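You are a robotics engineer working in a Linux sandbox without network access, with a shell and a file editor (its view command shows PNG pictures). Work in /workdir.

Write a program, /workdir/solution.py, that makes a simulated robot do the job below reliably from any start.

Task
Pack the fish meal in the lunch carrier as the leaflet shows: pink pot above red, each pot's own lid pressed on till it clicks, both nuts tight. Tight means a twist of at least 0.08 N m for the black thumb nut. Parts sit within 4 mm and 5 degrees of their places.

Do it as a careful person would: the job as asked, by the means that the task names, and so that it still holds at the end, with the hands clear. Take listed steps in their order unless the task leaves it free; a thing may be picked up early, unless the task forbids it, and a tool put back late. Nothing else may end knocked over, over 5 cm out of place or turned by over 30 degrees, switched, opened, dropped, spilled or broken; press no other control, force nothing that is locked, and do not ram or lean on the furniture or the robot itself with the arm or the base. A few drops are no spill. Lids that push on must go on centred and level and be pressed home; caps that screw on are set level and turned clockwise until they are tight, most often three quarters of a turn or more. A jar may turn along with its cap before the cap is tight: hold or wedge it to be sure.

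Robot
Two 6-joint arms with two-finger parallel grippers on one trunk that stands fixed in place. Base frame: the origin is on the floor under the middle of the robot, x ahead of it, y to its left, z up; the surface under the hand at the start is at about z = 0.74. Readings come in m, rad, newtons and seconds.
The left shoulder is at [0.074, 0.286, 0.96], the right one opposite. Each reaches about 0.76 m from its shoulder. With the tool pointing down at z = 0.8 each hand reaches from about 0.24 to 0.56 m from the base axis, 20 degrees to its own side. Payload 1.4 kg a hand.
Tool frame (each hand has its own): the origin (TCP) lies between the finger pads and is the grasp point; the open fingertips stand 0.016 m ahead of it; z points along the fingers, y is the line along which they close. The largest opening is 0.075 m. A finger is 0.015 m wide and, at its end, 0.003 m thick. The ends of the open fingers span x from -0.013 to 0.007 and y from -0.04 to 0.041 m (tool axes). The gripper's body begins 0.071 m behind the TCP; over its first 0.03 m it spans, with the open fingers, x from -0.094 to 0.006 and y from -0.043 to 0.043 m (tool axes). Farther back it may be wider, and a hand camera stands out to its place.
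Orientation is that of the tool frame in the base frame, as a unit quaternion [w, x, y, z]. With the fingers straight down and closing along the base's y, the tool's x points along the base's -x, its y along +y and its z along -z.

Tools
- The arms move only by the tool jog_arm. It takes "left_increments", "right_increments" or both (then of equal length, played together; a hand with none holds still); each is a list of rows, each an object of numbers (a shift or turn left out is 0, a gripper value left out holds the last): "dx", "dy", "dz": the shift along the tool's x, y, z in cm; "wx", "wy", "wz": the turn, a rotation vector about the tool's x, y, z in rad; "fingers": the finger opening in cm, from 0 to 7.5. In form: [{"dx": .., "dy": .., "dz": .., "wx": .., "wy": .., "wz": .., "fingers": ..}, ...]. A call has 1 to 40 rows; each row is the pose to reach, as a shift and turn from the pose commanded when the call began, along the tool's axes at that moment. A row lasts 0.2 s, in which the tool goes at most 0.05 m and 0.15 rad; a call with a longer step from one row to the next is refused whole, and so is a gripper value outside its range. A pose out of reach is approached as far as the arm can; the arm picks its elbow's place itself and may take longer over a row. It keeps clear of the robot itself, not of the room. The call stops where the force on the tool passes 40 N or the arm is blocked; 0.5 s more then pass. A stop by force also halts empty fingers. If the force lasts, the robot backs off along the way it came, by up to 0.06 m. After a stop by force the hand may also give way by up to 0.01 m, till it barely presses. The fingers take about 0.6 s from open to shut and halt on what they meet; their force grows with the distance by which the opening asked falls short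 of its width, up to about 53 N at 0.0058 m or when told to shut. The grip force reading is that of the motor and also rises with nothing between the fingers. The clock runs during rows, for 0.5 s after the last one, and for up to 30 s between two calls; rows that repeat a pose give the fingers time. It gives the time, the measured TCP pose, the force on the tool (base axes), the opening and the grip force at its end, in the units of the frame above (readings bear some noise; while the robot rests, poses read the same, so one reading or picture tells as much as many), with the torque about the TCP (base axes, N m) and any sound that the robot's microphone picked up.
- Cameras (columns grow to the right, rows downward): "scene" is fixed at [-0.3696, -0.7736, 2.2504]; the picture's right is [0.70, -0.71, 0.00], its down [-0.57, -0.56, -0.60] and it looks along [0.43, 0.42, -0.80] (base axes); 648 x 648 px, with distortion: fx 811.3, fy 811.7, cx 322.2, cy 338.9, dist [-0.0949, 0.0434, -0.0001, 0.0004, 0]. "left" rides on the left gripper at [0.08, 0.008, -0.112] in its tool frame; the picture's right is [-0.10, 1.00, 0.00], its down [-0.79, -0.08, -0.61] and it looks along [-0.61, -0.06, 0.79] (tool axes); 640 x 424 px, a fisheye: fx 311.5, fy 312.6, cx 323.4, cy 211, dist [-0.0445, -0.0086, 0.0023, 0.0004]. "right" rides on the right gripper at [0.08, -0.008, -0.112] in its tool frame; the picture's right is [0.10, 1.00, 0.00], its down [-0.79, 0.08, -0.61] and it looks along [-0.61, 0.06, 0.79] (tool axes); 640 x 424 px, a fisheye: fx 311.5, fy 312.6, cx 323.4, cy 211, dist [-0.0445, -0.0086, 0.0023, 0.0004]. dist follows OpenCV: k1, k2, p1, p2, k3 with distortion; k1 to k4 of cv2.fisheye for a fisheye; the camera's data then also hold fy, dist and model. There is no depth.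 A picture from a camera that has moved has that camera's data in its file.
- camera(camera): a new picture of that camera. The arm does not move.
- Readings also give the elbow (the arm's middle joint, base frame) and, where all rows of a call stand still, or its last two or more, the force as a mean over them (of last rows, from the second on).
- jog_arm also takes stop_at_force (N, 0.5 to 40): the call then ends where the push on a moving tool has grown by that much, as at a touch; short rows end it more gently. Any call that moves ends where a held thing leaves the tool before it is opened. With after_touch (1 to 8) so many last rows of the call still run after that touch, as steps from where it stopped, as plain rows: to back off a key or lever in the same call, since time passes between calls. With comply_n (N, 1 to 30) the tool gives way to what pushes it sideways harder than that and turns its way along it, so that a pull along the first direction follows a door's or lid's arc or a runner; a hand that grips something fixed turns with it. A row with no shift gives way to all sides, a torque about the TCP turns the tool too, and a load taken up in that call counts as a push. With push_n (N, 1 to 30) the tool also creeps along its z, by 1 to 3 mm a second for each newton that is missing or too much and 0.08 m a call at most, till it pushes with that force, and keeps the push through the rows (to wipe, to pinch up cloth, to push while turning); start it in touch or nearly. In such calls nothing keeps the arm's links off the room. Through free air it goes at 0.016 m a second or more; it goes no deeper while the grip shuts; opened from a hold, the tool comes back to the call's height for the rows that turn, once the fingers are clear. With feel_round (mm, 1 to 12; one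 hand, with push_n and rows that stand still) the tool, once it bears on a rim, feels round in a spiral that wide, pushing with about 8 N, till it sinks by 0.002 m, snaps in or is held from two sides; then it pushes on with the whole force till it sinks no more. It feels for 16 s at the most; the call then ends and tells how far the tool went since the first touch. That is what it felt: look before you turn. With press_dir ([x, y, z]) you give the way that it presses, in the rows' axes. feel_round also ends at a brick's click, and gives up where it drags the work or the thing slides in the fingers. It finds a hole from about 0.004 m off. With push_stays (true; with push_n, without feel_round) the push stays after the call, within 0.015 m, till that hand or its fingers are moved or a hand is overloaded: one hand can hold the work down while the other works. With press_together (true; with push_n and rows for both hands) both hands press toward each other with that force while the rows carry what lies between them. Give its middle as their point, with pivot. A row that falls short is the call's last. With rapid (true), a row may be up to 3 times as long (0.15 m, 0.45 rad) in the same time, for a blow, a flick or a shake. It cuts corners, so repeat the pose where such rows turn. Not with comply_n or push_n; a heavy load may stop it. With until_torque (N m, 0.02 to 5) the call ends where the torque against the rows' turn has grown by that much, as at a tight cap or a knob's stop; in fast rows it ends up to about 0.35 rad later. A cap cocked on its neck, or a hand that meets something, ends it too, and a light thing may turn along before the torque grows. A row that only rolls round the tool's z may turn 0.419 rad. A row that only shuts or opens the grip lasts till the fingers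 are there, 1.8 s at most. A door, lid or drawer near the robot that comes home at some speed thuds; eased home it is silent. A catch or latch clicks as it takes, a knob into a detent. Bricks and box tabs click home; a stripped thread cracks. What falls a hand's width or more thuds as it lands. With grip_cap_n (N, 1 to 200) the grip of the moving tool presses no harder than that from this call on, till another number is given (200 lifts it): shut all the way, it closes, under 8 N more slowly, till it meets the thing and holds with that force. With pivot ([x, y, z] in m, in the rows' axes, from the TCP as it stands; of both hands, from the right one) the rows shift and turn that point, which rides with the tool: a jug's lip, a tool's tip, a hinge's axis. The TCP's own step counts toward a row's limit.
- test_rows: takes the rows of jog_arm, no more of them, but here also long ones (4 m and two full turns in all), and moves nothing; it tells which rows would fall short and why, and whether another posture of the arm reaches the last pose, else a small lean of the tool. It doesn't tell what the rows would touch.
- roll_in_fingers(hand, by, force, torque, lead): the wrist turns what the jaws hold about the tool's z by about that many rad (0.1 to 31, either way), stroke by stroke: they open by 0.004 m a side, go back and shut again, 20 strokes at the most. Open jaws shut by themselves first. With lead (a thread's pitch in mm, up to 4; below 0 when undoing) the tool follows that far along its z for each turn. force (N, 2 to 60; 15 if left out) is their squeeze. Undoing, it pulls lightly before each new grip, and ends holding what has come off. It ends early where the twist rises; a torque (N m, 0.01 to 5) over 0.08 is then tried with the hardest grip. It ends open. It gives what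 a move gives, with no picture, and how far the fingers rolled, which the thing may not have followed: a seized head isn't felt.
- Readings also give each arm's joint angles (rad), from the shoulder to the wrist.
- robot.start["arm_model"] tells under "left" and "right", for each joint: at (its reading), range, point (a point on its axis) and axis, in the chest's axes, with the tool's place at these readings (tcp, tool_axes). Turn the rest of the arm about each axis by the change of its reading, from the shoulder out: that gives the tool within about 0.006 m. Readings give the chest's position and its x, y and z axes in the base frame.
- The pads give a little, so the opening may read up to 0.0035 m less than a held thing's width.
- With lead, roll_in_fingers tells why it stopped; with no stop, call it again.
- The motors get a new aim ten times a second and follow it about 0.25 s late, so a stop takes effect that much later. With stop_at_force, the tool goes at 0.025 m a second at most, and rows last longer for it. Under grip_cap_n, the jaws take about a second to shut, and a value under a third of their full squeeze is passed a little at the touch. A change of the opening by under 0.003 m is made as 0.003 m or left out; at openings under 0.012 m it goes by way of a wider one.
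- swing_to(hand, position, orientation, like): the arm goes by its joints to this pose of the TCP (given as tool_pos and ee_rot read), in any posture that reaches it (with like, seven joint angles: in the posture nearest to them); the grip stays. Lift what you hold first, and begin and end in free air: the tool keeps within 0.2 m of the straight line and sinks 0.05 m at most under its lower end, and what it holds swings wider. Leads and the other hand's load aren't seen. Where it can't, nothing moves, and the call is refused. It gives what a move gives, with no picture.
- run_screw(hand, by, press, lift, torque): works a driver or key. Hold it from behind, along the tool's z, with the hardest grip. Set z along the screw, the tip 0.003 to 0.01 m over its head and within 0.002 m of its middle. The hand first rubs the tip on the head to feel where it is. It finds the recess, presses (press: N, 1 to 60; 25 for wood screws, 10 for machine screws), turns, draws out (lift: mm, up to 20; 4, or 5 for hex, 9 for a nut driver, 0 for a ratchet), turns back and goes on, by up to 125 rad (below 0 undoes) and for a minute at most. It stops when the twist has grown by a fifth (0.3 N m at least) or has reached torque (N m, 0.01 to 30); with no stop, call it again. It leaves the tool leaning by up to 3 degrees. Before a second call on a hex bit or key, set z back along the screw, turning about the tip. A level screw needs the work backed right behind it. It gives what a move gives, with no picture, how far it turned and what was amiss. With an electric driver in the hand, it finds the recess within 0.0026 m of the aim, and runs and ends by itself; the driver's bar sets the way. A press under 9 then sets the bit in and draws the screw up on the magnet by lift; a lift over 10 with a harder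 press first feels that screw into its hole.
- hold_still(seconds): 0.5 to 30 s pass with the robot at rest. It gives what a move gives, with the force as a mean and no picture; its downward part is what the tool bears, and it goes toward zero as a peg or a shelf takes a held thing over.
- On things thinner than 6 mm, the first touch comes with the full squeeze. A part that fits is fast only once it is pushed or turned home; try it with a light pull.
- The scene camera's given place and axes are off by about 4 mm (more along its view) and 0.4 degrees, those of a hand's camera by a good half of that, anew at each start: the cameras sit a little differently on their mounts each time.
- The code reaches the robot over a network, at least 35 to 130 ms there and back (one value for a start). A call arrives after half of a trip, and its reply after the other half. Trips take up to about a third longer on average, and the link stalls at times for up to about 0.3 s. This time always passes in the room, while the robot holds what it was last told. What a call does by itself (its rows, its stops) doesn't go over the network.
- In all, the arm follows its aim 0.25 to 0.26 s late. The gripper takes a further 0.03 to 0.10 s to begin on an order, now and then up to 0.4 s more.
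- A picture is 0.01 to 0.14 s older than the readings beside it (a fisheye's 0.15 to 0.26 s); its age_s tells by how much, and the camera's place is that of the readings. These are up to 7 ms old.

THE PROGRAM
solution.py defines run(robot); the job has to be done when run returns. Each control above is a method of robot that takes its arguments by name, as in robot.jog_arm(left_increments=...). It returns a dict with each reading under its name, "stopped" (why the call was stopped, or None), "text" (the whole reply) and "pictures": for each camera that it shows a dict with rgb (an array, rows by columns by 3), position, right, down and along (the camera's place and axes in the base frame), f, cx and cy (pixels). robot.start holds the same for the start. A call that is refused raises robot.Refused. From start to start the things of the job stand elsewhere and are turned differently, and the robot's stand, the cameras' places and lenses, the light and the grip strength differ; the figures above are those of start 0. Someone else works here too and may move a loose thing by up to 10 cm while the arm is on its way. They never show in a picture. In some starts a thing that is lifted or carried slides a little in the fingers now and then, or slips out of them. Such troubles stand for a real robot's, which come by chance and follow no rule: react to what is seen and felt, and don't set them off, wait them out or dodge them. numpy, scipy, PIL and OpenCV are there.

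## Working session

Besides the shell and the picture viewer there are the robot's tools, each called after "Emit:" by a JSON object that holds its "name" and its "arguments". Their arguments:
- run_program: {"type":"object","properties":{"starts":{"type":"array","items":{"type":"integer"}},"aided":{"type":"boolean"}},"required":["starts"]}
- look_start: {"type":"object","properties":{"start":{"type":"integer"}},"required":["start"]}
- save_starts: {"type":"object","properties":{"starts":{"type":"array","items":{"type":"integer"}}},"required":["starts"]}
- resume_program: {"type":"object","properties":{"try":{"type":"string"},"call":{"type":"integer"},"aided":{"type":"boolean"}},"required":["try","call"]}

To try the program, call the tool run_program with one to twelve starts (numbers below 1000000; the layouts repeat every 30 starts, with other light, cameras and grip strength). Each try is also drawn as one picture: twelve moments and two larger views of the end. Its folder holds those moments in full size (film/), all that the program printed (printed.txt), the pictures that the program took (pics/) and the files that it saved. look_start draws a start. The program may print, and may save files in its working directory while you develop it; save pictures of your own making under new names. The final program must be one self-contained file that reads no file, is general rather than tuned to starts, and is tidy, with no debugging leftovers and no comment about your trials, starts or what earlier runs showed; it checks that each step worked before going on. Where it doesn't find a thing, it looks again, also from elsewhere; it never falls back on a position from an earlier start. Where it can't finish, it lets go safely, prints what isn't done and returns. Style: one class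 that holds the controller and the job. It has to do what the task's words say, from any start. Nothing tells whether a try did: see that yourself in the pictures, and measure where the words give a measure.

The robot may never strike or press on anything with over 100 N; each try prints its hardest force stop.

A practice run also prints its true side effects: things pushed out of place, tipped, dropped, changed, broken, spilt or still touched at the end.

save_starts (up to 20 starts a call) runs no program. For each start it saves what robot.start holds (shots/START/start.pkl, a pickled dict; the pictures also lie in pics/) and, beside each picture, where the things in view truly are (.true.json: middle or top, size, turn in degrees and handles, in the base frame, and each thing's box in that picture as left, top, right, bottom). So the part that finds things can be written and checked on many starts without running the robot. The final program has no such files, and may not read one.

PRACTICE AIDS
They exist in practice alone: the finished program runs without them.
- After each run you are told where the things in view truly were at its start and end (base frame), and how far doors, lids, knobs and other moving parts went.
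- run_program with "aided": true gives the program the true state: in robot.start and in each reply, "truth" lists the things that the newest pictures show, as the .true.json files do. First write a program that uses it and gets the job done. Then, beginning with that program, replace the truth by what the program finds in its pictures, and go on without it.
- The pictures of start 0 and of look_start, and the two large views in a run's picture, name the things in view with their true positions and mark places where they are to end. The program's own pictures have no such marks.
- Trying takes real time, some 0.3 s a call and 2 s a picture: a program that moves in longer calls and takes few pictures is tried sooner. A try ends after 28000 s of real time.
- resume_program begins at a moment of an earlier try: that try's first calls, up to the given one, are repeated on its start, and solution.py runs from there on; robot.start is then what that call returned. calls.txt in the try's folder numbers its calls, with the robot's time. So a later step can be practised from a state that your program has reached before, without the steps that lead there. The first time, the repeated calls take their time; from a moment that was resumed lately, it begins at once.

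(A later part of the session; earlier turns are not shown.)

View /workdir/tmp/v.png

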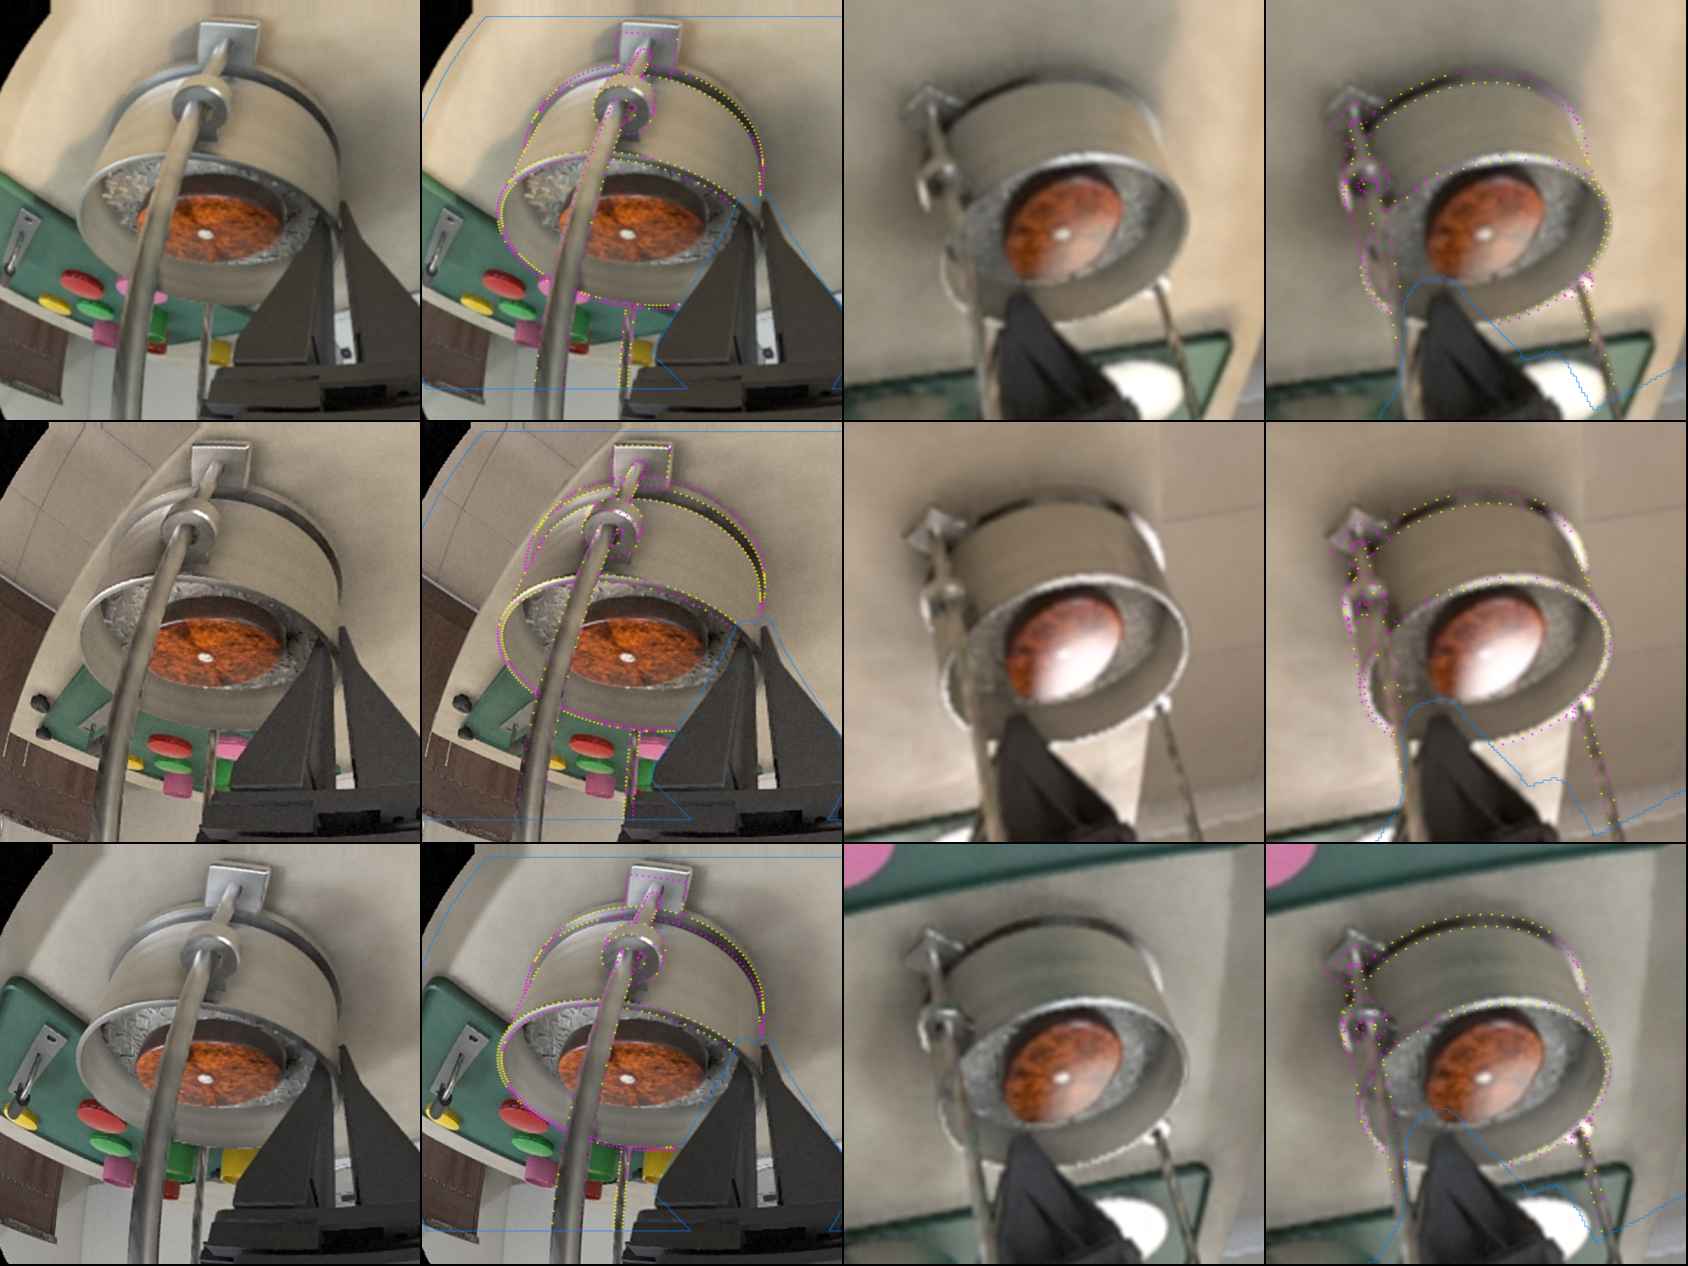

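```bash
cd /workdir && ls && wc -l parts/*.py && cat build.sh && cat parts/a_geo.py parts/b_shapes.py
```

```text
__pycache__
align.py
ba.py
base.py
build.sh
caltest.py
devrun.py
dv.py
ed.py
exp.py
exp2.py
fitkin.py
fitkin2.py
fitkin3.py
fric.py
geo.py
geo2.py
kin.py
lv.sh
mock.py
mont.py
packer.py
parts
pics
plot.py
pose0.py
rp.py
runs
shots
solution.py
start0
t1.py
t10.py
t11.py
t12.py
t13.py
t14.py
t15.py
t16.py
t17.py
t18.py
t19.py
t2.py
t20.py
t21.py
t22.py
t23.py
t24.py
t25.py
t26.py
t27.py
t28.py
t29.py
t3.py
t30.py
t31.py
t32.py
t33.py
t34.py
t35.py
t4.py
t5.py
t6.py
t7.py
t8.py
t9.py
tmp
vis.py
  164 parts/a_geo.py
  110 parts/b_shapes.py
  246 parts/c_vision.py
  267 parts/d_find.py
  175 parts/e_reach.py
  655 parts/f_job.py
 1617 total
cd /workdir; cat parts/[a-z]_*.py > packer.py
"""Packs a lunch carrier with two arms, guided by the hand cameras.

Poses are 4 x 4 matrices in the base frame. A twist is (shift, turn) about the base origin.
"""
from collections import Counter
from itertools import combinations, product
from types import SimpleNamespace

import cv2
import numpy as np
from scipy.spatial.transform import Rotation

MM = 0.001
DEG = np.pi / 180
UP = np.array([0.0, 0.0, 1.0])
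SIDE = {"left": 1, "right": -1}


# ---------------------------------------------------------------- poses

def skew(v):
    return np.array([[0, -v[2], v[1]], [v[2], 0, -v[0]], [-v[1], v[0], 0]])


def screw(twist):
    """The motion that a twist makes in unit time."""
    angle = np.linalg.norm(twist[3:]) + 1e-7
    k = skew(twist[3:]) / angle
    sine, versine = np.sin(angle), 2 * np.sin(angle / 2) ** 2
    drift = np.eye(3) + versine / angle * k + (1 - sine / angle) * k @ k
    return pose_of(drift @ twist[:3], np.eye(3) + sine * k + versine * k @ k)


def pose_of(position, axes=np.eye(3)):
    pose = np.eye(4)
    pose[:3, :3], pose[:3, 3] = axes, position
    return pose


def turn(axis, angle):
    """A turn about the x (0), y (1) or z (2) axis."""
    pose, i, j = np.eye(4), (axis + 1) % 3, (axis + 2) % 3
    pose[i, i] = pose[j, j] = np.cos(angle)
    pose[j, i] = np.sin(angle)
    pose[i, j] = -pose[j, i]
    return pose


def shift(x=0.0, y=0.0, z=0.0):
    return pose_of([x, y, z])


def inverse(pose):
    return pose_of(-pose[:3, 3] @ pose[:3, :3], pose[:3, :3].T)


def apply(pose, points):
    return np.asarray(points) @ pose[:3, :3].T + pose[:3, 3]


def rotvec(pose):
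    return Rotation.from_matrix(pose[:3, :3]).as_rotvec()


def yaw_of(pose):
    return np.arctan2(pose[1, 0], pose[0, 0])


def tilt_of(pose):
    return np.arccos(np.clip(pose[2, 2], -1, 1))


def upright(position, yaw=0.0):
    return pose_of(position) @ turn(2, yaw)


def wrap(angle, period=2 * np.pi):
    return (angle + period / 2) % period - period / 2


def apart(a, b):
    """Distance of two poses as seen from above."""
    return np.linalg.norm(a[:2, 3] - b[:2, 3])


def about(point):
    """The twists of three shifts and three turns about a point, as columns."""
    return np.block([[np.eye(3), skew(point)], [np.zeros((3, 3)), np.eye(3)]])


def pointing(heading, pitch, lean=0.0):
    """The tool pointing down, tipped toward a heading and leaning to one side."""
    return turn(2, heading) @ turn(0, lean) @ turn(1, np.pi - pitch)


# ---------------------------------------------------------------- the arms

JOINT_LOW = np.array([-2.583, -1.536, 0.3, -1.536, 0.035, -2.059])
JOINT_HIGH = np.array([3.019, 2.059, 3.054, 1.536, 3.107, 2.059])
JOINT_STIFFNESS = np.array([80.0, 80.0, 80.0, 15.0, 10.0, 10.0])
JOINT_ERROR = np.array([0.5, 0.4, 0.5, 3.0, 2.5, 3.0]) * DEG
JOINT_PLAY = np.array([0.1, 0.1, 0.12, 0.17, 0.14, 0.12]) * DEG
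UPPER_ARM, FOREARM, WRIST = 0.264, (0.245, 0.06), 0.074


def shoulder(hand):
    return np.array([0.06, 0.3 * SIDE[hand], 0.96])


def forward(hand, q):
    """The tool's pose at these joint angles, and the twist of each joint."""
    s = SIDE[hand]
    links = ((shoulder(hand), 2, -s, q[0]), ((0.02, 0, 0), 1, 1, q[1]),
             ((0, 0, UPPER_ARM), 1, 1, q[2] - np.pi / 2), ((FOREARM[0], 0, FOREARM[1]), 1, 1, q[3]),
             ((WRIST, 0, 0), 2, s, q[4] - np.pi / 2), ((0, 0, 0), 0, -s, q[5]))
    pose, twists = np.eye(4), np.empty((6, 6))
    for i, (offset, axis, sign, angle) in enumerate(links):
        pose = pose @ pose_of(offset) @ turn(axis, sign * angle)
        twists[3:, i] = sign * pose[:3, axis]
        twists[:3, i] = skew(pose[:3, 3]) @ twists[3:, i]
    return pose @ shift(0.1663, 0, -0.044) @ turn(1, np.pi / 2), twists


def backward(hand, pose):
    """The joint angles for a pose of the tool, or None if it is out of reach."""
    s = SIDE[hand]
    wrist = apply(pose, (-0.044, 0, -0.1663)) - shoulder(hand)
    azimuth = np.arctan2(wrist[1], wrist[0])
    rest = turn(2, -azimuth) @ pose @ turn(1, -np.pi / 2)
    yaw = np.arcsin(np.clip(rest[1, 0], -1, 1))
    pitch = wrap(np.arctan2(-rest[2, 0], rest[0, 0]) - np.pi / 2) + np.pi / 2
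    rest = turn(2, -yaw) @ turn(1, -pitch) @ rest
    out, up = np.hypot(*wrist[:2]) - 0.02 - WRIST * np.cos(pitch), wrist[2] + WRIST * np.sin(pitch)
    forearm = np.hypot(*FOREARM)
    cosine = (out ** 2 + up ** 2 - UPPER_ARM ** 2 - forearm ** 2) / (2 * UPPER_ARM * forearm)
    if abs(cosine) > 1:
        return None
    bend = np.arccos(cosine)
    lift = np.arctan2(out, up) - np.arctan2(forearm * np.sin(bend), UPPER_ARM + forearm * cosine)
    elbow = bend + np.arctan2(FOREARM[1], FOREARM[0])
    return np.array([-s * azimuth, lift, elbow, pitch - lift - elbow + np.pi / 2,
                     np.pi / 2 + s * yaw, -s * np.arctan2(rest[2, 1], rest[1, 1])])


def placed(arm, q):
    """Where the tool truly is at these joint readings."""
    return shift(*arm.fix[6:9]) @ forward(arm.hand, q + arm.fix[:6])[0]


def angles_for(arm, pose):
    q = backward(arm.hand, shift(*-arm.fix[6:9]) @ pose)
    return None if q is None else q - arm.fix[:6]


def slack(arm, pose):
    """How far the joints stay from their stops at a pose; below 0 if it is out of reach."""
    q = angles_for(arm, pose)
    return -1.0 if q is None else min((q - JOINT_LOW).min(), (JOINT_HIGH - q).min())


def camera_mount(hand):
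    axes = Rotation.from_euler("ZYX", [90 + 5.6 * SIDE[hand], 0, -37.73], degrees=True).as_matrix()
    return pose_of([0.0795, 0.0078 * SIDE[hand], -0.1114], axes)


# ---------------------------------------------------------------- the parts

TABLE, TRAY, TRAY_SIZE = 0.740, 0.744, (0.34, 0.29)
ROD_X, ROD_TOP, EAR_Z, RING_Y, TIER_STEP, NEST = 0.072, 0.187, 0.0365, 0.0285, 0.046, 0.004
# Name, hue (degrees) and saturation; a pot's filling looks a little different from its lid.
TINTS = (("red", 2, 0.76), ("red", 16, 0.8), ("yellow", 44, 0.83), ("green", 127, 0.6), ("green", 92, 0.57),
         ("pink", 334, 0.5), ("pink", 338, 0.3), ("tray", 153, 0.32), ("table", 38, 0.19))
FISH = ("red", "yellow")
BEAD = 2


def drum(radius, low, high, bore=0.0, x=0.0, y=0.0, drawn=True):
    """An upright cylinder or tube, given in mm: base, axis, length, radius, bore, its kind of edges."""
    return [x * MM, y * MM, low * MM, 0, 0, 1, (high - low) * MM, radius * MM, bore * MM, drawn]


def shape(drums, rim, height, weight, corners=(), round_=True):
    """A kind of part: cylinders, its plainest rim (radius, level) and a mirrored path of edges, in mm."""
    paths = [np.array(corners) * MM * (i, j, 1) for i in (1, -1) for j in (1, -1) if corners]
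    return SimpleNamespace(drums=np.array(drums).reshape(-1, 10), radius=rim[0] * MM, level=rim[1] * MM,
                           height=height * MM, weight=weight, round=round_,
                           edges=[pair for path in paths for pair in zip(path, path[1:])])


TIER = ([drum(60.1, 4, 49, 59.35), drum(61, 48, 50, 59, drawn=BEAD), drum(58, 0, 4, drawn=False)]
        + [drum(9, 36.5, 42.5, 4.1, x) for x in (-72, 72)])
SHAPES = {
    "frame": shape([drum(63, 0, 8)] + [drum(2.65, *ends, x=x) for x in (-72, 72) for ends in ((8, 178), (178, 186.5))],
                   (63, 8), 187, 2.0, [(62, 11, 8), (81, 11, 8), (81, 0, 8)], False),
    "rice tier": shape(TIER + [drum(59.6, 0, 30, drawn=False)], (60, 50), 50, 4.3, round_=False),
    "cup tier": shape(TIER + [drum(27.7, 4, 11, 24.4, y=y) for y in (-28.5, 28.5)], (60, 50), 50, 1.8,
                      round_=False),
    "pot": shape([drum(24.1, 1.5, 31.8, 22.1), drum(22.2, 2, 23.8)], (23.5, 32), 32, 0.3),
    "lid": shape([drum(27.1, 0, 8.3)], (27.1, 8.3), 10, 0.1),
    "cover": shape([drum(61.6, 5.5, 6), drum(60, 2, 6, drawn=False), drum(11.8, 7, 21)], (61.6, 6), 21, 1.0),
    "handle": shape([drum(11, 0, 4, 4, x, drawn=False) for x in (-72, 72)]
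                    + [drum(11, 0, 4, x=x, drawn=False) for x in range(-56, 57, 14)]
                    + [drum(4.1, 3.5, 4, x=x) for x in (-72, 72)]
                    + [drum(2.6, 4, 30, x=x) for x in (-45, 45)]
                    + [[-0.027, 0, 0.036, 1, 0, 0, 0.054, 0.007, 0, True]], (11, 4), 43, 1.0,
                    [(0, 11, 4), (83, 11, 4), (83, 0, 4)], False),
    "nut": shape([drum(12.8, 6, 14.6), drum(3.1, 14.5, 15), drum(8, 0, 6, drawn=False)], (12.6, 14), 15, 0.1),
}
PARTS = ([("frame", None), ("rice tier", None), ("cup tier", None), ("cup tier", None), ("cover", None),
          ("handle", None)] + list(product(("pot", "lid"), ("red", "yellow", "green", "pink")))
         + [("nut", "black")] * 2)


def new_thing(kind, pose, colour=None):
    """A part on the table. It gets a seat once it is packed, and counts as lost when it isn't where it was."""
    return SimpleNamespace(identity=object(), kind=kind, shape=SHAPES[kind], pose=pose, colour=colour,
                           name=f"{colour} {kind}" if colour else kind, seat=None, lost=False, moved=False)


def drums_of(things):
    """The cylinders of these things in the base frame."""
    rows = [np.c_[apply(t.pose, t.shape.drums[:, :3]), t.shape.drums[:, 3:6] @ t.pose[:3, :3].T,
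                  t.shape.drums[:, 6:]] for t in things]
    return np.concatenate(rows + [np.empty((0, 10))])


def split(vectors, drums):
    """The parts of vectors (points by drums by 3) along and across the drums' axes."""
    along = (vectors * drums[:, 3:6]).sum(-1)
    return along, vectors - along[..., None] * drums[:, 3:6]


def hidden(points, eye, drums, slack=0.3 * MM):
    """Tells which points the drums hide from the eye."""
    height, offset = split(points[:, None] - drums[:, :3], drums)
    rise, run = split((eye - points)[:, None], drums)
    a, b, c = (run * run).sum(-1) + 1e-12, (run * offset).sum(-1), (offset * offset).sum(-1)

    def inside(radius):
        half = np.sqrt(np.maximum(b * b - a * (c - radius ** 2), 0))
        return (-b - half) / a, (-b + half) / a

    ends = np.sort(np.stack([slack - height, drums[:, 6] - slack - height]) / (rise + 1e-12), axis=0)
    (enter, leave), (bore_in, bore_out) = inside(drums[:, 7] - slack), inside(drums[:, 8] + slack)
    enter, leave = np.maximum(np.maximum(enter, ends[0]), 0), np.minimum(np.minimum(leave, ends[1]), 1)
    return ((enter < leave) & ((enter < bore_in) | (leave > bore_out)) & (drums[:, 6] > 2 * slack)).any(1)


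def distances(points, drums):
    """How far each point is from each drum; below 0 inside it."""
    height, offset = split(points[:, None] - drums[:, :3], drums)
    radius = np.linalg.norm(offset, axis=-1)
    sideways = np.maximum(radius - drums[:, 7], np.where(drums[:, 8] > 0, drums[:, 8] - radius, -1))
    endways = np.maximum(-height, height - drums[:, 6])
    return np.hypot(np.maximum(sideways, 0), np.maximum(endways, 0)) + np.minimum(np.maximum(sideways, endways), 0)


def room_between(a, b):
    """The gap between two things as seen from above."""
    one, two = drums_of([a]), drums_of([b])
    return (np.linalg.norm(one[:, None, :2] - two[:, :2], axis=2) - one[:, None, 7] - two[:, 7]).min()


# Outline of a finger as its camera sees it, in mm: tool x, distance from the pad, tool z.
FINGER_OUTLINE = ((-32.2, 0, -23.1), (-19.9, 0, -3.1), (-4.6, 0, 15.3), (5.6, 0.6, 16.5), (6.1, 2.8, 16.5),
                  (6.1, 5.6, 3.5), (6.1, 7, -7.5), (6.1, 12.8, -23.1), (6.1, 19.6, -39.1))


def finger_corners(opening, side):
    """The corners of one wedge-shaped finger in the tool's axes, from its tip back."""
    stations = ((16, -8, 3), (-4, -20, 7), (-24, -36, 13), (-58, -90, 24))
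    return np.array([[(x, side * (opening / MM / 2 + y), z) for x, y in ((6, 0), (6, thick), (far, 2), (far, 0))]
                     for z, far, thick in stations]) * MM
```

```bash
cd /workdir && cat parts/e_reach.py
```

```text
# ---------------------------------------------------------------- grips and ways

def handling(hand, tips, opening, parting, squeeze, width, entry=0, hover=30, pitch=22, pitches=range(-15, 58, 6)):
    """In mm, N and degrees: the fingertips' height on the part, the openings before, after and while holding
    it, how far it sinks after meeting the carrier, the gap for a first look, and the best pitch of the hand."""
    return SimpleNamespace(hand=hand, tips=tips * MM, opening=opening * MM, parting=parting * MM, squeeze=squeeze,
                           width=width * MM, entry=entry * MM, hover=hover * MM, pitch=pitch * DEG,
                           pitches=np.array(pitches) * DEG)


HANDLING = {
    "frame": handling(None, 155, 30, 30, 200, 5.5, pitch=26, pitches=(14, 26, 38)),
    "rice tier": handling("left", 31.5, 18, 14, 200, 2.6, 36.5, 50, 22, (8, 15, 22, 29, 36, 43)),
    "cup tier": handling("left", 30.5, 18, 14, 200, 2.6, 36.5, 50, 22, (8, 15, 22, 29, 36, 43)),
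    "pot": handling("right", 17, 62, 55, 12, 46.5, hover=52),
    "lid": handling("right", 1.5, 68, 60, 12, 52.7),
    "cover": handling("left", 9.5, 40, 36, 25, 23.2, hover=50, pitch=15),
    "handle": handling("right", 36, 36, 30, 200, 13.2, hover=20, pitch=-5, pitches=(-15, -5, 5, 15)),
    "nut": handling("right", 3, 42, 33, 20, 25, hover=20, pitch=12),
}
PAD, TIPS, SLEEVE = np.array([[1, 0, 16], [4, 0, 16], [-2, 0, 7]]) * MM


def grip_at(height, pitch):
    """The tool's pose with its pads on the z axis and its tips at this height."""
    return shift(z=height + 5 * MM * abs(np.sin(pitch))) @ pointing(0, pitch) @ pose_of(-PAD)


def grips_of(kind):
    """Yields the ways to hold a part: a cost, and the tool's pose in the part's axes."""
    how, spots = HANDLING[kind], [np.eye(4)]
    if kind == "frame":
        spots = [shift(ROD_X) @ turn(2, heading * DEG) for heading in range(0, 360, 15)]
    elif "tier" in kind:
        spots = [turn(2, heading * DEG) @ shift(y=y) for y in (-0.0595, 0.0595) for heading in range(-40, 41, 10)]
    for spot, pitch in product(spots, how.pitches):
        cost = abs(pitch - how.pitch) / (20 * DEG)
        if kind == "handle":
            for lean in range(-36, 37, 9):
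                yield cost + abs(lean) / 30, shift(z=how.tips) @ pointing(0, pitch, lean * DEG) @ pose_of(-SLEEVE)
        else:
            yield cost, spot @ grip_at(how.tips, pitch)
        if kind == "nut":
            yield cost + 1.5, shift(-0.002) @ grip_at(how.tips + 0.005, pitch)


def lattice(corners):
    """Points on the faces of a block with eight corners."""
    corners = np.reshape(corners, (2, 2, 2, 3))
    for axis in range(3):
        first, last = corners.take(0, axis), corners.take(1, axis)
        corners = np.linspace(first, last, int(np.linalg.norm(last - first, axis=-1).max() / 0.008) + 2, axis=axis)
    outer = np.ones(corners.shape[:3], bool)
    outer[1:-1, 1:-1, 1:-1] = False
    return corners[outer]


# The gripper's rail, its motor, the camera and the camera's bracket.
HAND_BODY = np.concatenate([lattice(np.array(list(product(*box))) * MM) for box in (
    ((-94, 6), (-43, 43), (-100, -71)), ((-72, -16), (-28, 28), (-190, -100)),
    ((72, 102), (-20, 20), (-138, -108)), ((-16, 80), (-15, 15), (-160, -140)))])


def hand_points(opening):
    fingers = [finger_corners(opening, side)[:, [0, 1, 3, 2]] for side in (1, -1)]
    return np.concatenate([HAND_BODY] + [lattice(finger[i:i + 2]) for finger in fingers for i in range(3)])


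def foot_points(thing):
    """Points round the lower rims of a thing, in its own axes."""
    angles = np.arange(32) * np.pi / 16
    circle = np.c_[np.cos(angles), np.sin(angles), 0 * angles]
    return np.concatenate([row[:3] + row[7] * circle for row in thing.shape.drums])


def clearance(pose, points, drums):
    """The least distance from a hand's points to the drums, the table and the robot's body, up to 2 cm."""
    points = apply(pose, points)
    trunk = np.maximum(points[:, 0] - 0.165, points[:, 2] - 0.85).min()
    room = min(0.02, trunk, points[:len(HAND_BODY), 2].min() - TRAY - 0.003)
    ends = np.stack([drums[:, :3], drums[:, :3] + drums[:, 3:6] * drums[:, 6:7]])
    low, high = ends.min(0) - drums[:, 7:8] - 0.02, ends.max(0) + drums[:, 7:8] + 0.02
    for i in np.flatnonzero(((low < points.max(0)) & (high > points.min(0))).all(1)):
        near = points[((points > low[i]) & (points < high[i])).all(1)]
        room = distances(near, drums[i:i + 1]).min(initial=room)
    return room


def strain(arm, pose, lift, points, drums):
    """What it costs to bring a hand down to a pose from a lift above it: joints near their stops, little room."""
    ease = min(slack(arm, pose), slack(arm, shift(z=lift) @ pose))
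    room = clearance(pose, points, drums) if ease > 0.12 else 0
    if room < MM:
        return np.inf
    return max(3.5 - 10 * ease, 0) ** 2 + max(3 - room / 0.004, 0) ** 2 + 0.3 * angles_for(arm, pose)[5] ** 2


def headroom(points, drums, floor):
    """How far the points have to rise to pass well over the drums and a floor."""
    middle, lying = drums[:, :3] + drums[:, 3:6] * drums[:, 6:7] / 2, np.abs(drums[:, 5]) < 0.5
    radius = np.where(lying, drums[:, 6] / 2, drums[:, 7])
    top = middle[:, 2] + np.where(lying, drums[:, 7], drums[:, 6] / 2)
    near = np.hypot(points[:, :1] - middle[:, 0], points[:, 1:2] - middle[:, 1]) < radius + 0.015
    return (np.where(near, top + 0.02, floor).max(1, initial=floor) - points[:, 2]).max()


def between(a, b, step):
    """Poses on the straight line from a (left out) to b, at most a step apart."""
    run, spin = b[:3, 3] - a[:3, 3], rotvec(b @ inverse(a))
    count = int(max(np.linalg.norm(run), np.linalg.norm(spin) / 4) / step) + 1
    return [pose_of(a[:3, 3] + share * run, Rotation.from_rotvec(share * spin).as_matrix() @ a[:3, :3])
            for share in np.arange(1, count + 1) / count]


def azimuth_of(arm, pose):
    x, y, _ = pose[:3, 3] - shoulder(arm.hand)
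    return np.arctan2(y, x)


def arc(arm, a, b, height):
    """Poses at one height that swing round the shoulder from over a to over b and keep a load upright."""
    def polar(pose):
        azimuth = azimuth_of(arm, pose)
        heading = azimuth + wrap(np.arctan2(-pose[0, 1], pose[1, 1]) - azimuth)
        tilt = rotvec(turn(2, -heading) @ pose @ turn(1, np.pi))
        return np.array([apart(pose, pose_of(shoulder(arm.hand))), azimuth, heading, *tilt])

    start, end = polar(a), polar(b)
    count = int(max(apart(a, b) / 0.025, np.abs(end - start)[2:].max() / 0.11)) + 2
    return [upright([*shoulder(arm.hand)[:2], height], azimuth) @ shift(radius) @ turn(2, heading - azimuth)
            @ screw(np.array([0, 0, 0, *tilt])) @ turn(1, np.pi)
            for radius, azimuth, heading, *tilt in np.linspace(start, end, count)]


def within_reach(arm, pose):
    """The pose, or the nearest one toward or away from the shoulder that the arm takes with ease."""
    azimuth = azimuth_of(arm, pose)
    for pull in sorted(np.arange(-40, 21) * 0.005, key=abs):
        moved = shift(pull * np.cos(azimuth), pull * np.sin(azimuth)) @ pose
        if slack(arm, moved) > 0.1:
            return moved
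    raise RuntimeError("a pose on the way is out of reach")


# ---------------------------------------------------------------- places in the carrier

def new_seat(base, offset, mouth=0.0):
    """A place on another part (or on the table, with no base); what guides a part in stands a mouth higher."""
    return SimpleNamespace(base=base, offset=offset, mouth=mouth)


def seat_pose(seat):
    mouth = (seat.base.pose if seat.base else np.eye(4)) @ seat.offset @ shift(z=seat.mouth)
    return upright(mouth[:3, 3] - seat.mouth * UP, yaw_of(mouth))


def rod_seat(frame, height, x=0.0):
    return new_seat(frame, shift(x, 0, height), ROD_TOP - height)


def side_miss(thing, seat):
    """How far, as seen from above, a part's holes or its foot are from being over its place."""
    points = np.array([[x, 0, HANDLING[thing.kind].entry] for x in ((0,) if thing.shape.round else (-ROD_X, ROD_X))])
    return np.linalg.norm((apply(thing.pose, points) - apply(seat_pose(seat), points))[:, :2], axis=1).max()


def height_over(thing, seat):
    return thing.pose[2, 3] - seat_pose(seat)[2, 3]


def seated(thing, seat):
    rocking = thing.shape.radius * np.sin(tilt_of(inverse(seat.base.pose) @ thing.pose))
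    return side_miss(thing, seat) < 3 * MM and height_over(thing, seat) + rocking / 2 < 3 * MM
```

```bash
cd /workdir && sed -n 1,340p parts/f_job.py
```

```text
# ---------------------------------------------------------------- the controller and the job

WORKTOP = (0.17, 0.82, -0.62, 0.62)
# For the left hand, mirrored for the right: x, y, z, and heading, pitch and lean in degrees.
LOOKOUTS = ((0.32, 0.32, 0.98, 0, 0, 0), (0.29, 0.33, 0.95, -80, 5, 10), (0.42, 0.38, 0.92, -55, 25, 0),
            (0.42, 0.33, 0.93, 5, 18, 0), (0.36, 0.32, 0.89, -20, 38, 0), (0.34, 0.22, 0.98, 65, 8, -12),
            (0.33, 0.13, 1.0, 5, 14, 10), (0.33, 0.15, 0.99, -45, 15, -10))
# Where the idle hand watches from, measured from the carrier; the second place shows a tier's far ear.
WATCH, CLOSE_WATCH = (-0.06, 0.265, 0.985, -20, 13, 0), (0.1, 0.21, 0.95, -62, 20, 0)
CARRIER_X, CARRIER_YAW = 0.34, -47 * DEG
FIRST_TIER, HANDLE_LEVEL, LOOSE_NUT, TIGHT_NUT, THREAD = 0.008, 0.167, 0.178, 0.1715, 0.001
AWKWARD = 4.5
ATTEMPTS = 7


def lookout(arm, row):
    x, y, z, heading, pitch, lean = row
    side = SIDE[arm.hand]
    return shift(x, side * y, z) @ pointing(side * heading * DEG, pitch * DEG, side * lean * DEG)


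class LunchPacker:
    """Drives both arms and packs the carrier. A step that goes wrong raises RuntimeError and is tried again."""

    def __init__(self, robot):
        self.robot = robot
        self.troubles = (RuntimeError, robot.Refused)
        self.arms = {hand: SimpleNamespace(hand=hand, fix=np.zeros(15), mount=camera_mount(hand), trim=np.zeros(6),
                                           load=(0.0, PAD), held=None, grasp=None) for hand in SIDE}
        self.things, self.stack, self.trays, self.clicked = [], [], [], False
        self.undone = [f"{colour} {kind}" if colour else kind for kind, colour in PARTS]
        self.note(robot.start)
        for arm in self.arms.values():
            arm.sent, arm.aim, self.active = arm.q, self.tool(arm), arm

    # -------- the arms

    def note(self, reading):
        for hand, arm in self.arms.items():
            axes = Rotation.from_quat(np.roll(reading[f"{hand}_ee_rot"], -1)).as_matrix()
            q = backward(hand, pose_of(reading[f"{hand}_tool_pos"], axes))
            arm.q = np.delete(reading[f"{hand}_joint angles"], 2) if q is None else q
            arm.width = reading[f"{hand}_gripper_width"]

    def call(self, control, **arguments):
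        reply = getattr(self.robot, control)(**arguments)
        self.clicked |= any(sound in reply["text"] for sound in ("snap", "click"))
        if "left_tool_pos" in reply:
            self.note(reply)
        return reply

    def other(self, arm):
        return self.arms["left" if arm.hand == "right" else "right"]

    def tool(self, arm):
        return placed(arm, arm.q)

    def take_over(self, arm):
        """Commands the pose that the arm is in, so that later rows start from a known command."""
        arm.sent, arm.aim, arm.trim = arm.q, self.tool(arm), np.zeros(6)
        pose = forward(arm.hand, arm.sent)[0]
        self.call("swing_to", hand=arm.hand, position=pose[:3, 3].tolist(),
                  orientation=np.roll(Rotation.from_matrix(pose[:3, :3]).as_quat(), 1).tolist())

    def command(self, arm, pose):
        """The joint command under which the soft joints come to a pose and bear the arm's load there."""
        q = angles_for(arm, pose)
        if q is None:
            raise RuntimeError("a pose is out of reach")
        tool, twists = forward(arm.hand, q)
        force = arm.load[0] * UP
        return q + arm.trim + twists.T @ np.r_[force, np.cross(apply(tool, arm.load[1]), force)] / JOINT_STIFFNESS

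    def rows(self, arm, commands, **fingers):
        """Joint commands as the arguments of jog_arm."""
        origin = inverse(forward(arm.hand, arm.sent)[0])
        steps = [origin @ forward(arm.hand, q)[0] for q in commands]
        names = ("dx", "dy", "dz", "wx", "wy", "wz")
        return {f"{arm.hand}_increments": [dict(zip(names, np.r_[100 * step[:3, 3], rotvec(step)].tolist()), **fingers)
                                           for step in steps]}

    def play(self, arm, commands, fingers=None, **options):
        reply = self.call("jog_arm", **self.rows(arm, commands, **fingers or {}), **options)
        arm.sent = commands[-1]
        if reply["stopped"] or "out of reach" in reply["text"]:
            raise RuntimeError(reply["stopped"] or "the arm fell short of a pose")

    def move(self, arm, *poses, step=0.03):
        """Goes through poses on straight lines."""
        way, commands = [arm.aim], [arm.sent]
        for pose in poses:
            way += between(way[-1], pose, step)
        for q in [self.command(arm, pose) for pose in way[1:]]:
            count = len(between(forward(arm.hand, commands[-1])[0], forward(arm.hand, q)[0], 0.034))
            commands.extend(np.linspace(commands[-1], q, count + 1)[1:])
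        arm.aim = way[-1]
        for first in range(1, len(commands), 40):
            self.play(arm, commands[first:first + 40])

    def set_fingers(self, arm, opening, squeeze=200):
        self.play(arm, [arm.sent] * 2, {"fingers": 100 * opening}, grip_cap_n=squeeze)

    def correct(self, arm, pose):
        """Trims the command by part of what the joints lack to a pose."""
        q = angles_for(arm, pose)
        if q is not None:
            arm.trim = np.clip(arm.trim + 0.6 * (q - arm.q), -0.04, 0.04)

    def home_in(self, arm, pose, tolerance=0.8 * MM):
        """Goes to a pose and trims until the readings agree with it. Gives the distance that is left."""
        for remaining in range(6, -1, -1):
            self.move(arm, pose, step=0.015)
            error = self.tool(arm)[:3, 3] - pose[:3, 3]
            twist = np.linalg.norm(rotvec(self.tool(arm) @ inverse(pose)))
            if not remaining or max(np.linalg.norm(error * (1, 1, 0.5)), twist / 12) < tolerance:
                return np.linalg.norm(error)
            self.correct(arm, pose)

    def steer(self, arm, goal, step):
        """Goes up or down in short moves, keeping to the line. Tells whether nothing held the hand back."""
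        for pose in between(arm.aim, goal, step):
            self.move(arm, pose)
            lag = self.tool(arm)[2, 3] - pose[2, 3]
            if lag > 0.011:
                return False
            self.correct(arm, shift(z=lag) @ pose)
        return True

    def route(self, arm, start, goal, held, grasp):
        """A way from pose to pose: up, over everything and down. A load stays as low as it can."""
        points, floor = hand_points(arm.width)[::3], 0.80
        height = min(max(start[2, 3], goal[2, 3]), 0.97)
        if held:
            points, height = np.r_[points, apply(grasp, foot_points(held))], min(start[2, 3], goal[2, 3])
            floor = TRAY + 0.014 if held.kind == "frame" else floor
        drums = drums_of([thing for thing in self.things if thing is not held])
        way = [within_reach(arm, pose) for pose in arc(arm, start, goal, height)]
        for _ in range(2):
            rises = [max(headroom(apply(pose, points), drums, floor), 0) for pose in way]
            way = [within_reach(arm, shift(z=max(rises[max(i - 1, 0):i + 2])) @ pose) for i, pose in enumerate(way)]
        first, last = (max(pair, key=lambda pose: pose[2, 3]) for pair in ((start, way[0]), (goal, way[-1])))
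        return [first, first, *way[1:-1], last, last, goal, goal]

    def travel(self, arm, goal):
        self.move(arm, *self.route(arm, arm.aim, goal, arm.held, arm.grasp))

    def reachable(self, arm, thing, plan):
        """Asks the robot whether the arm gets to a part and on to its seat, past the trunk and the other arm."""
        try:
            commands = []
            for way in (self.route(arm, arm.aim, plan.pose, None, None),
                        self.route(arm, plan.pose, plan.end, thing, inverse(plan.grip))):
                steps = [self.command(arm, pose) for a, b in zip(way, way[1:]) for pose in between(a, b, 0.02)]
                commands += steps[::len(steps) // 18 + 1] + steps[-1:]
            return "every row is in reach" in self.call("test_rows", **self.rows(arm, commands))["text"]
        except self.troubles:
            return False

    def stand_by(self, arm, watch=WATCH):
        """Takes a hand out of the other's way, to where its camera watches the carrier."""
        pose = lookout(arm, LOOKOUTS[0])
        if self.stack:
            pose = within_reach(arm, shift(*self.stack[0].pose[:2, 3]) @ lookout(arm, watch))
        if np.linalg.norm(pose - arm.aim) > 0.02:
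            arm.trim = np.zeros(6)
            self.travel(arm, pose)
            self.set_fingers(arm, 0.014)

    # -------- the eyes

    def shoot(self, arm):
        picture = self.call("camera", camera=arm.hand)["pictures"][arm.hand]
        return picture, arm.q, [(self.tool(each), each.width) for each in self.arms.values()]

    def view(self, arm, shot=None):
        picture, q, hands = shot or self.shoot(arm)
        view = new_view(picture, camera_pose(arm, q), hands)
        view.arm, view.q, view.play = arm, q, np.zeros(6)
        return view

    def survey(self, arm, variant):
        """Pictures of this hand's half of the table from all round; each variant looks from elsewhere."""
        shots = []
        self.travel(arm, lookout(arm, LOOKOUTS[0]))
        self.set_fingers(arm, 0.075)
        for row in LOOKOUTS:
            pose = lookout(arm, np.add(row, np.multiply(variant % 3, (0.01, 0.03, 0, 8, 0, 0))))
            self.travel(arm, within_reach(arm, pose))
            shots.append(self.shoot(arm))
        return shots

    def explore(self, attempt):
        """Calibrates both arms on their own pictures and finds the trays and all parts."""
        arms, views = list(self.arms.values()), []
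        for arm in arms:
            self.take_over(arm)
        for hand in SIDE:
            arm = self.use(hand)
            shots = self.survey(arm, attempt)
            arm.mount = mount_from_fingers(hand, [shot[0] for shot in shots], arm.width)
            views += [self.view(arm, shot) for shot in shots]
        pairs = matched_rays(views)
        calibrate(arms, views, [], pairs, np.maximum(0.04 * 0.7 ** np.arange(14), 0.0012))
        things, self.trays = detect(PARTS, views, WORKTOP, []), find_trays(views)
        if len(things) < len(PARTS) / 2:
            raise RuntimeError("the parts are not to be seen")
        offset = np.median([thing.pose[2, 3] - self.floor_at(thing.pose) for thing in things])
        for arm in arms:
            arm.fix[8] -= offset
        for view in views:
            view.pose = shift(z=-offset) @ view.pose
        for thing in things:
            thing.pose = upright([*thing.pose[:2, 3], self.floor_at(thing.pose)], yaw_of(thing.pose))
        calibrate(arms, views, things, pairs, [0.0012] * 5)
        things += detect(missing(things), views, WORKTOP, things)
        for arm in arms:
            arm.aim = placed(arm, arm.sent)
        self.things, self.trays = things, find_trays(views)
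        return things

    def floor_at(self, pose):
        return TRAY if depth_in(self.trays, pose) > 0 else TABLE

    def loose(self):
        return [thing for thing in self.things if not thing.seat]

    def restack(self):
        """Sets the packed parts back where their seats have them."""
        frame = self.stack[0]
        frame.pose = upright(frame.pose[:3, 3], yaw_of(frame.pose))
        for thing in self.stack[1:]:
            thing.pose = thing.seat.base.pose @ thing.seat.offset

    def look(self, arm, target=None):
        """Measures a target, what stands with it and what the hand holds. Tells how well the target shows."""
        views, group, held = [self.view(arm)], [], arm.held
        if target and self.stack and apart(target.pose, self.stack[0].pose) < 0.085:
            views.append(self.view(self.other(arm)))
            self.restack()
            group = self.stack + [target] * (not target.seat)
        elif target:
            near = sorted(self.loose(), key=lambda thing: apart(thing.pose, target.pose))[:4]
            group = [t for t in near if t is not held and apart(t.pose, target.pose) < 0.13]
        if held:
            if held.shape.round and tilt_of(arm.grip @ arm.grasp) < 3 * DEG:
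                arm.grasp[:3, :3] = arm.grip[:3, :3].T
            held.pose = self.tool(arm) @ arm.grasp
        scenery = [thing for thing in self.things if thing not in group and thing is not held]
        locate(views, group, target, held, self.tool(arm), scenery)
        if held:
            arm.grasp = inverse(self.tool(arm)) @ held.pose
        return support(group if target and target.seat else [target or held], views, self.things)

    def confirm(self, arm, target):
        if self.look(arm, target) < SEEN:
            (self.stack[0] if target.seat else target).lost = True
            raise RuntimeError(f"the {target.name} is not where it was")

    def find_again(self, arm, variant):
        """Surveys one half of the table anew and finds what has moved or has not been seen yet."""
        views = [self.view(arm, shot) for shot in self.survey(arm, variant)]
        if self.stack and self.stack[0].lost:
            self.find_carrier(views)
        for thing in self.loose():
            if not thing.lost and thing.pose[1, 3] * SIDE[arm.hand] > 0:
                near, others = nearest_views(views, thing.pose, 5), [t for t in self.things if t is not thing]
                refine([thing], near, others, spread(2, 2, 0.3, 1.5))
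                thing.lost = support([thing], near, self.things) < SEEN
        known = [thing for thing in self.things if thing.seat or not thing.lost]
        for found in detect(missing(known), views, WORKTOP, known):
            thing = next((t for t in self.loose() if t.lost and t.name == found.name), None)
            if thing:
                thing.pose, thing.lost = found.pose, False
            else:
                self.things.append(found)

    def find_carrier(self, views):
        frame = self.stack[0]
        top = [thing for thing in self.stack if thing.shape.radius > 0.05][-1]
        (x, y), yaw, guesses = frame.pose[:2, 3], yaw_of(frame.pose), []
        for pose in candidates(top.kind, views, (x - 0.13, x + 0.13, y - 0.13, y + 0.13), top.pose[2, 3])[:4]:
            frame.pose, near = upright([*pose[:2, 3], TABLE]), nearest_views(views, pose, 5)
            turn_to_fit(frame, near)
            frame.pose = upright(frame.pose[:3, 3], yaw + wrap(yaw_of(frame.pose) - yaw, np.pi))
            self.restack()
            refine(self.stack, near, self.loose(), spread(3, 2, 0.3, 2))
            guesses.append((support(self.stack, near, self.things), frame.pose))
        score, frame.pose = max(guesses, key=lambda guess: guess[0])
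        frame.lost = score < SEEN
        self.restack()

    # -------- picking and placing

    def plan(self, arm, thing, seats, obstacles):
        """The best way for a hand to take a part to one of some seats, or None."""
        how, here = HANDLING[thing.kind], upright(thing.pose[:3, 3], yaw_of(thing.pose))
        drums = np.r_[drums_of([t for t in obstacles if t is not thing]), rims_of(self.trays)]
        spins = [turn(2, angle * DEG) for angle in range(0, 360, 10 if thing.shape.round else 180)]
        taking, leaving = hand_points(how.opening), hand_points(how.parting)

        def rise(seat):
            return max(seat.mouth - how.entry, 0) + how.hover if seat.base else 0.02

        options, best = [], np.inf
        for price, grip in sorted(grips_of(thing.kind), key=lambda entry: entry[0]):
            if price > best + 1:
                break
            takes = [(strain(arm, here @ spin @ grip, 0.04, taking, drums), spin) for spin in spins]
            takes = [take for take in takes if take[0] < np.inf]
            if not takes:
                continue
            leaves = [(strain(arm, seat_pose(seat) @ spin @ grip, rise(seat), leaving, drums), spin, seat)
                      for seat in seats for spin in spins]
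            rest, end, seat = min(leaves, key=lambda leave: leave[0])
            for first, spin in takes * bool(rest < np.inf):
                best = min(best, price + first + rest)
                options.append(SimpleNamespace(
                    cost=price + first + rest, hand=arm.hand, grip=spin @ grip, pose=here @ spin @ grip,
                    end=shift(z=rise(seat)) @ seat_pose(seat) @ end @ grip,
                    seat=new_seat(seat.base, seat.offset @ end @ inverse(spin), seat.mouth)))
        options.sort(key=lambda option: option.cost)
        return next((option for option in options[:25] if self.reachable(arm, thing, option)), None)

    def holds(self, arm, thing):
        return arm.width > MM and abs(arm.width - HANDLING[thing.kind].width) < 3.5 * MM

    def pick(self, arm, thing, grip):
        how = HANDLING[thing.kind]
        depth = thing.shape.height - how.tips

        def above(height):
            return upright(thing.pose[:3, 3] + height * UP, yaw_of(thing.pose)) @ grip

        arm.trim = np.zeros(6)
        self.travel(arm, within_reach(arm, above(depth + 0.04)))
        self.set_fingers(arm, how.opening)
        self.confirm(arm, thing)
        self.home_in(arm, above(depth + 0.008), 1.5 * MM)
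```

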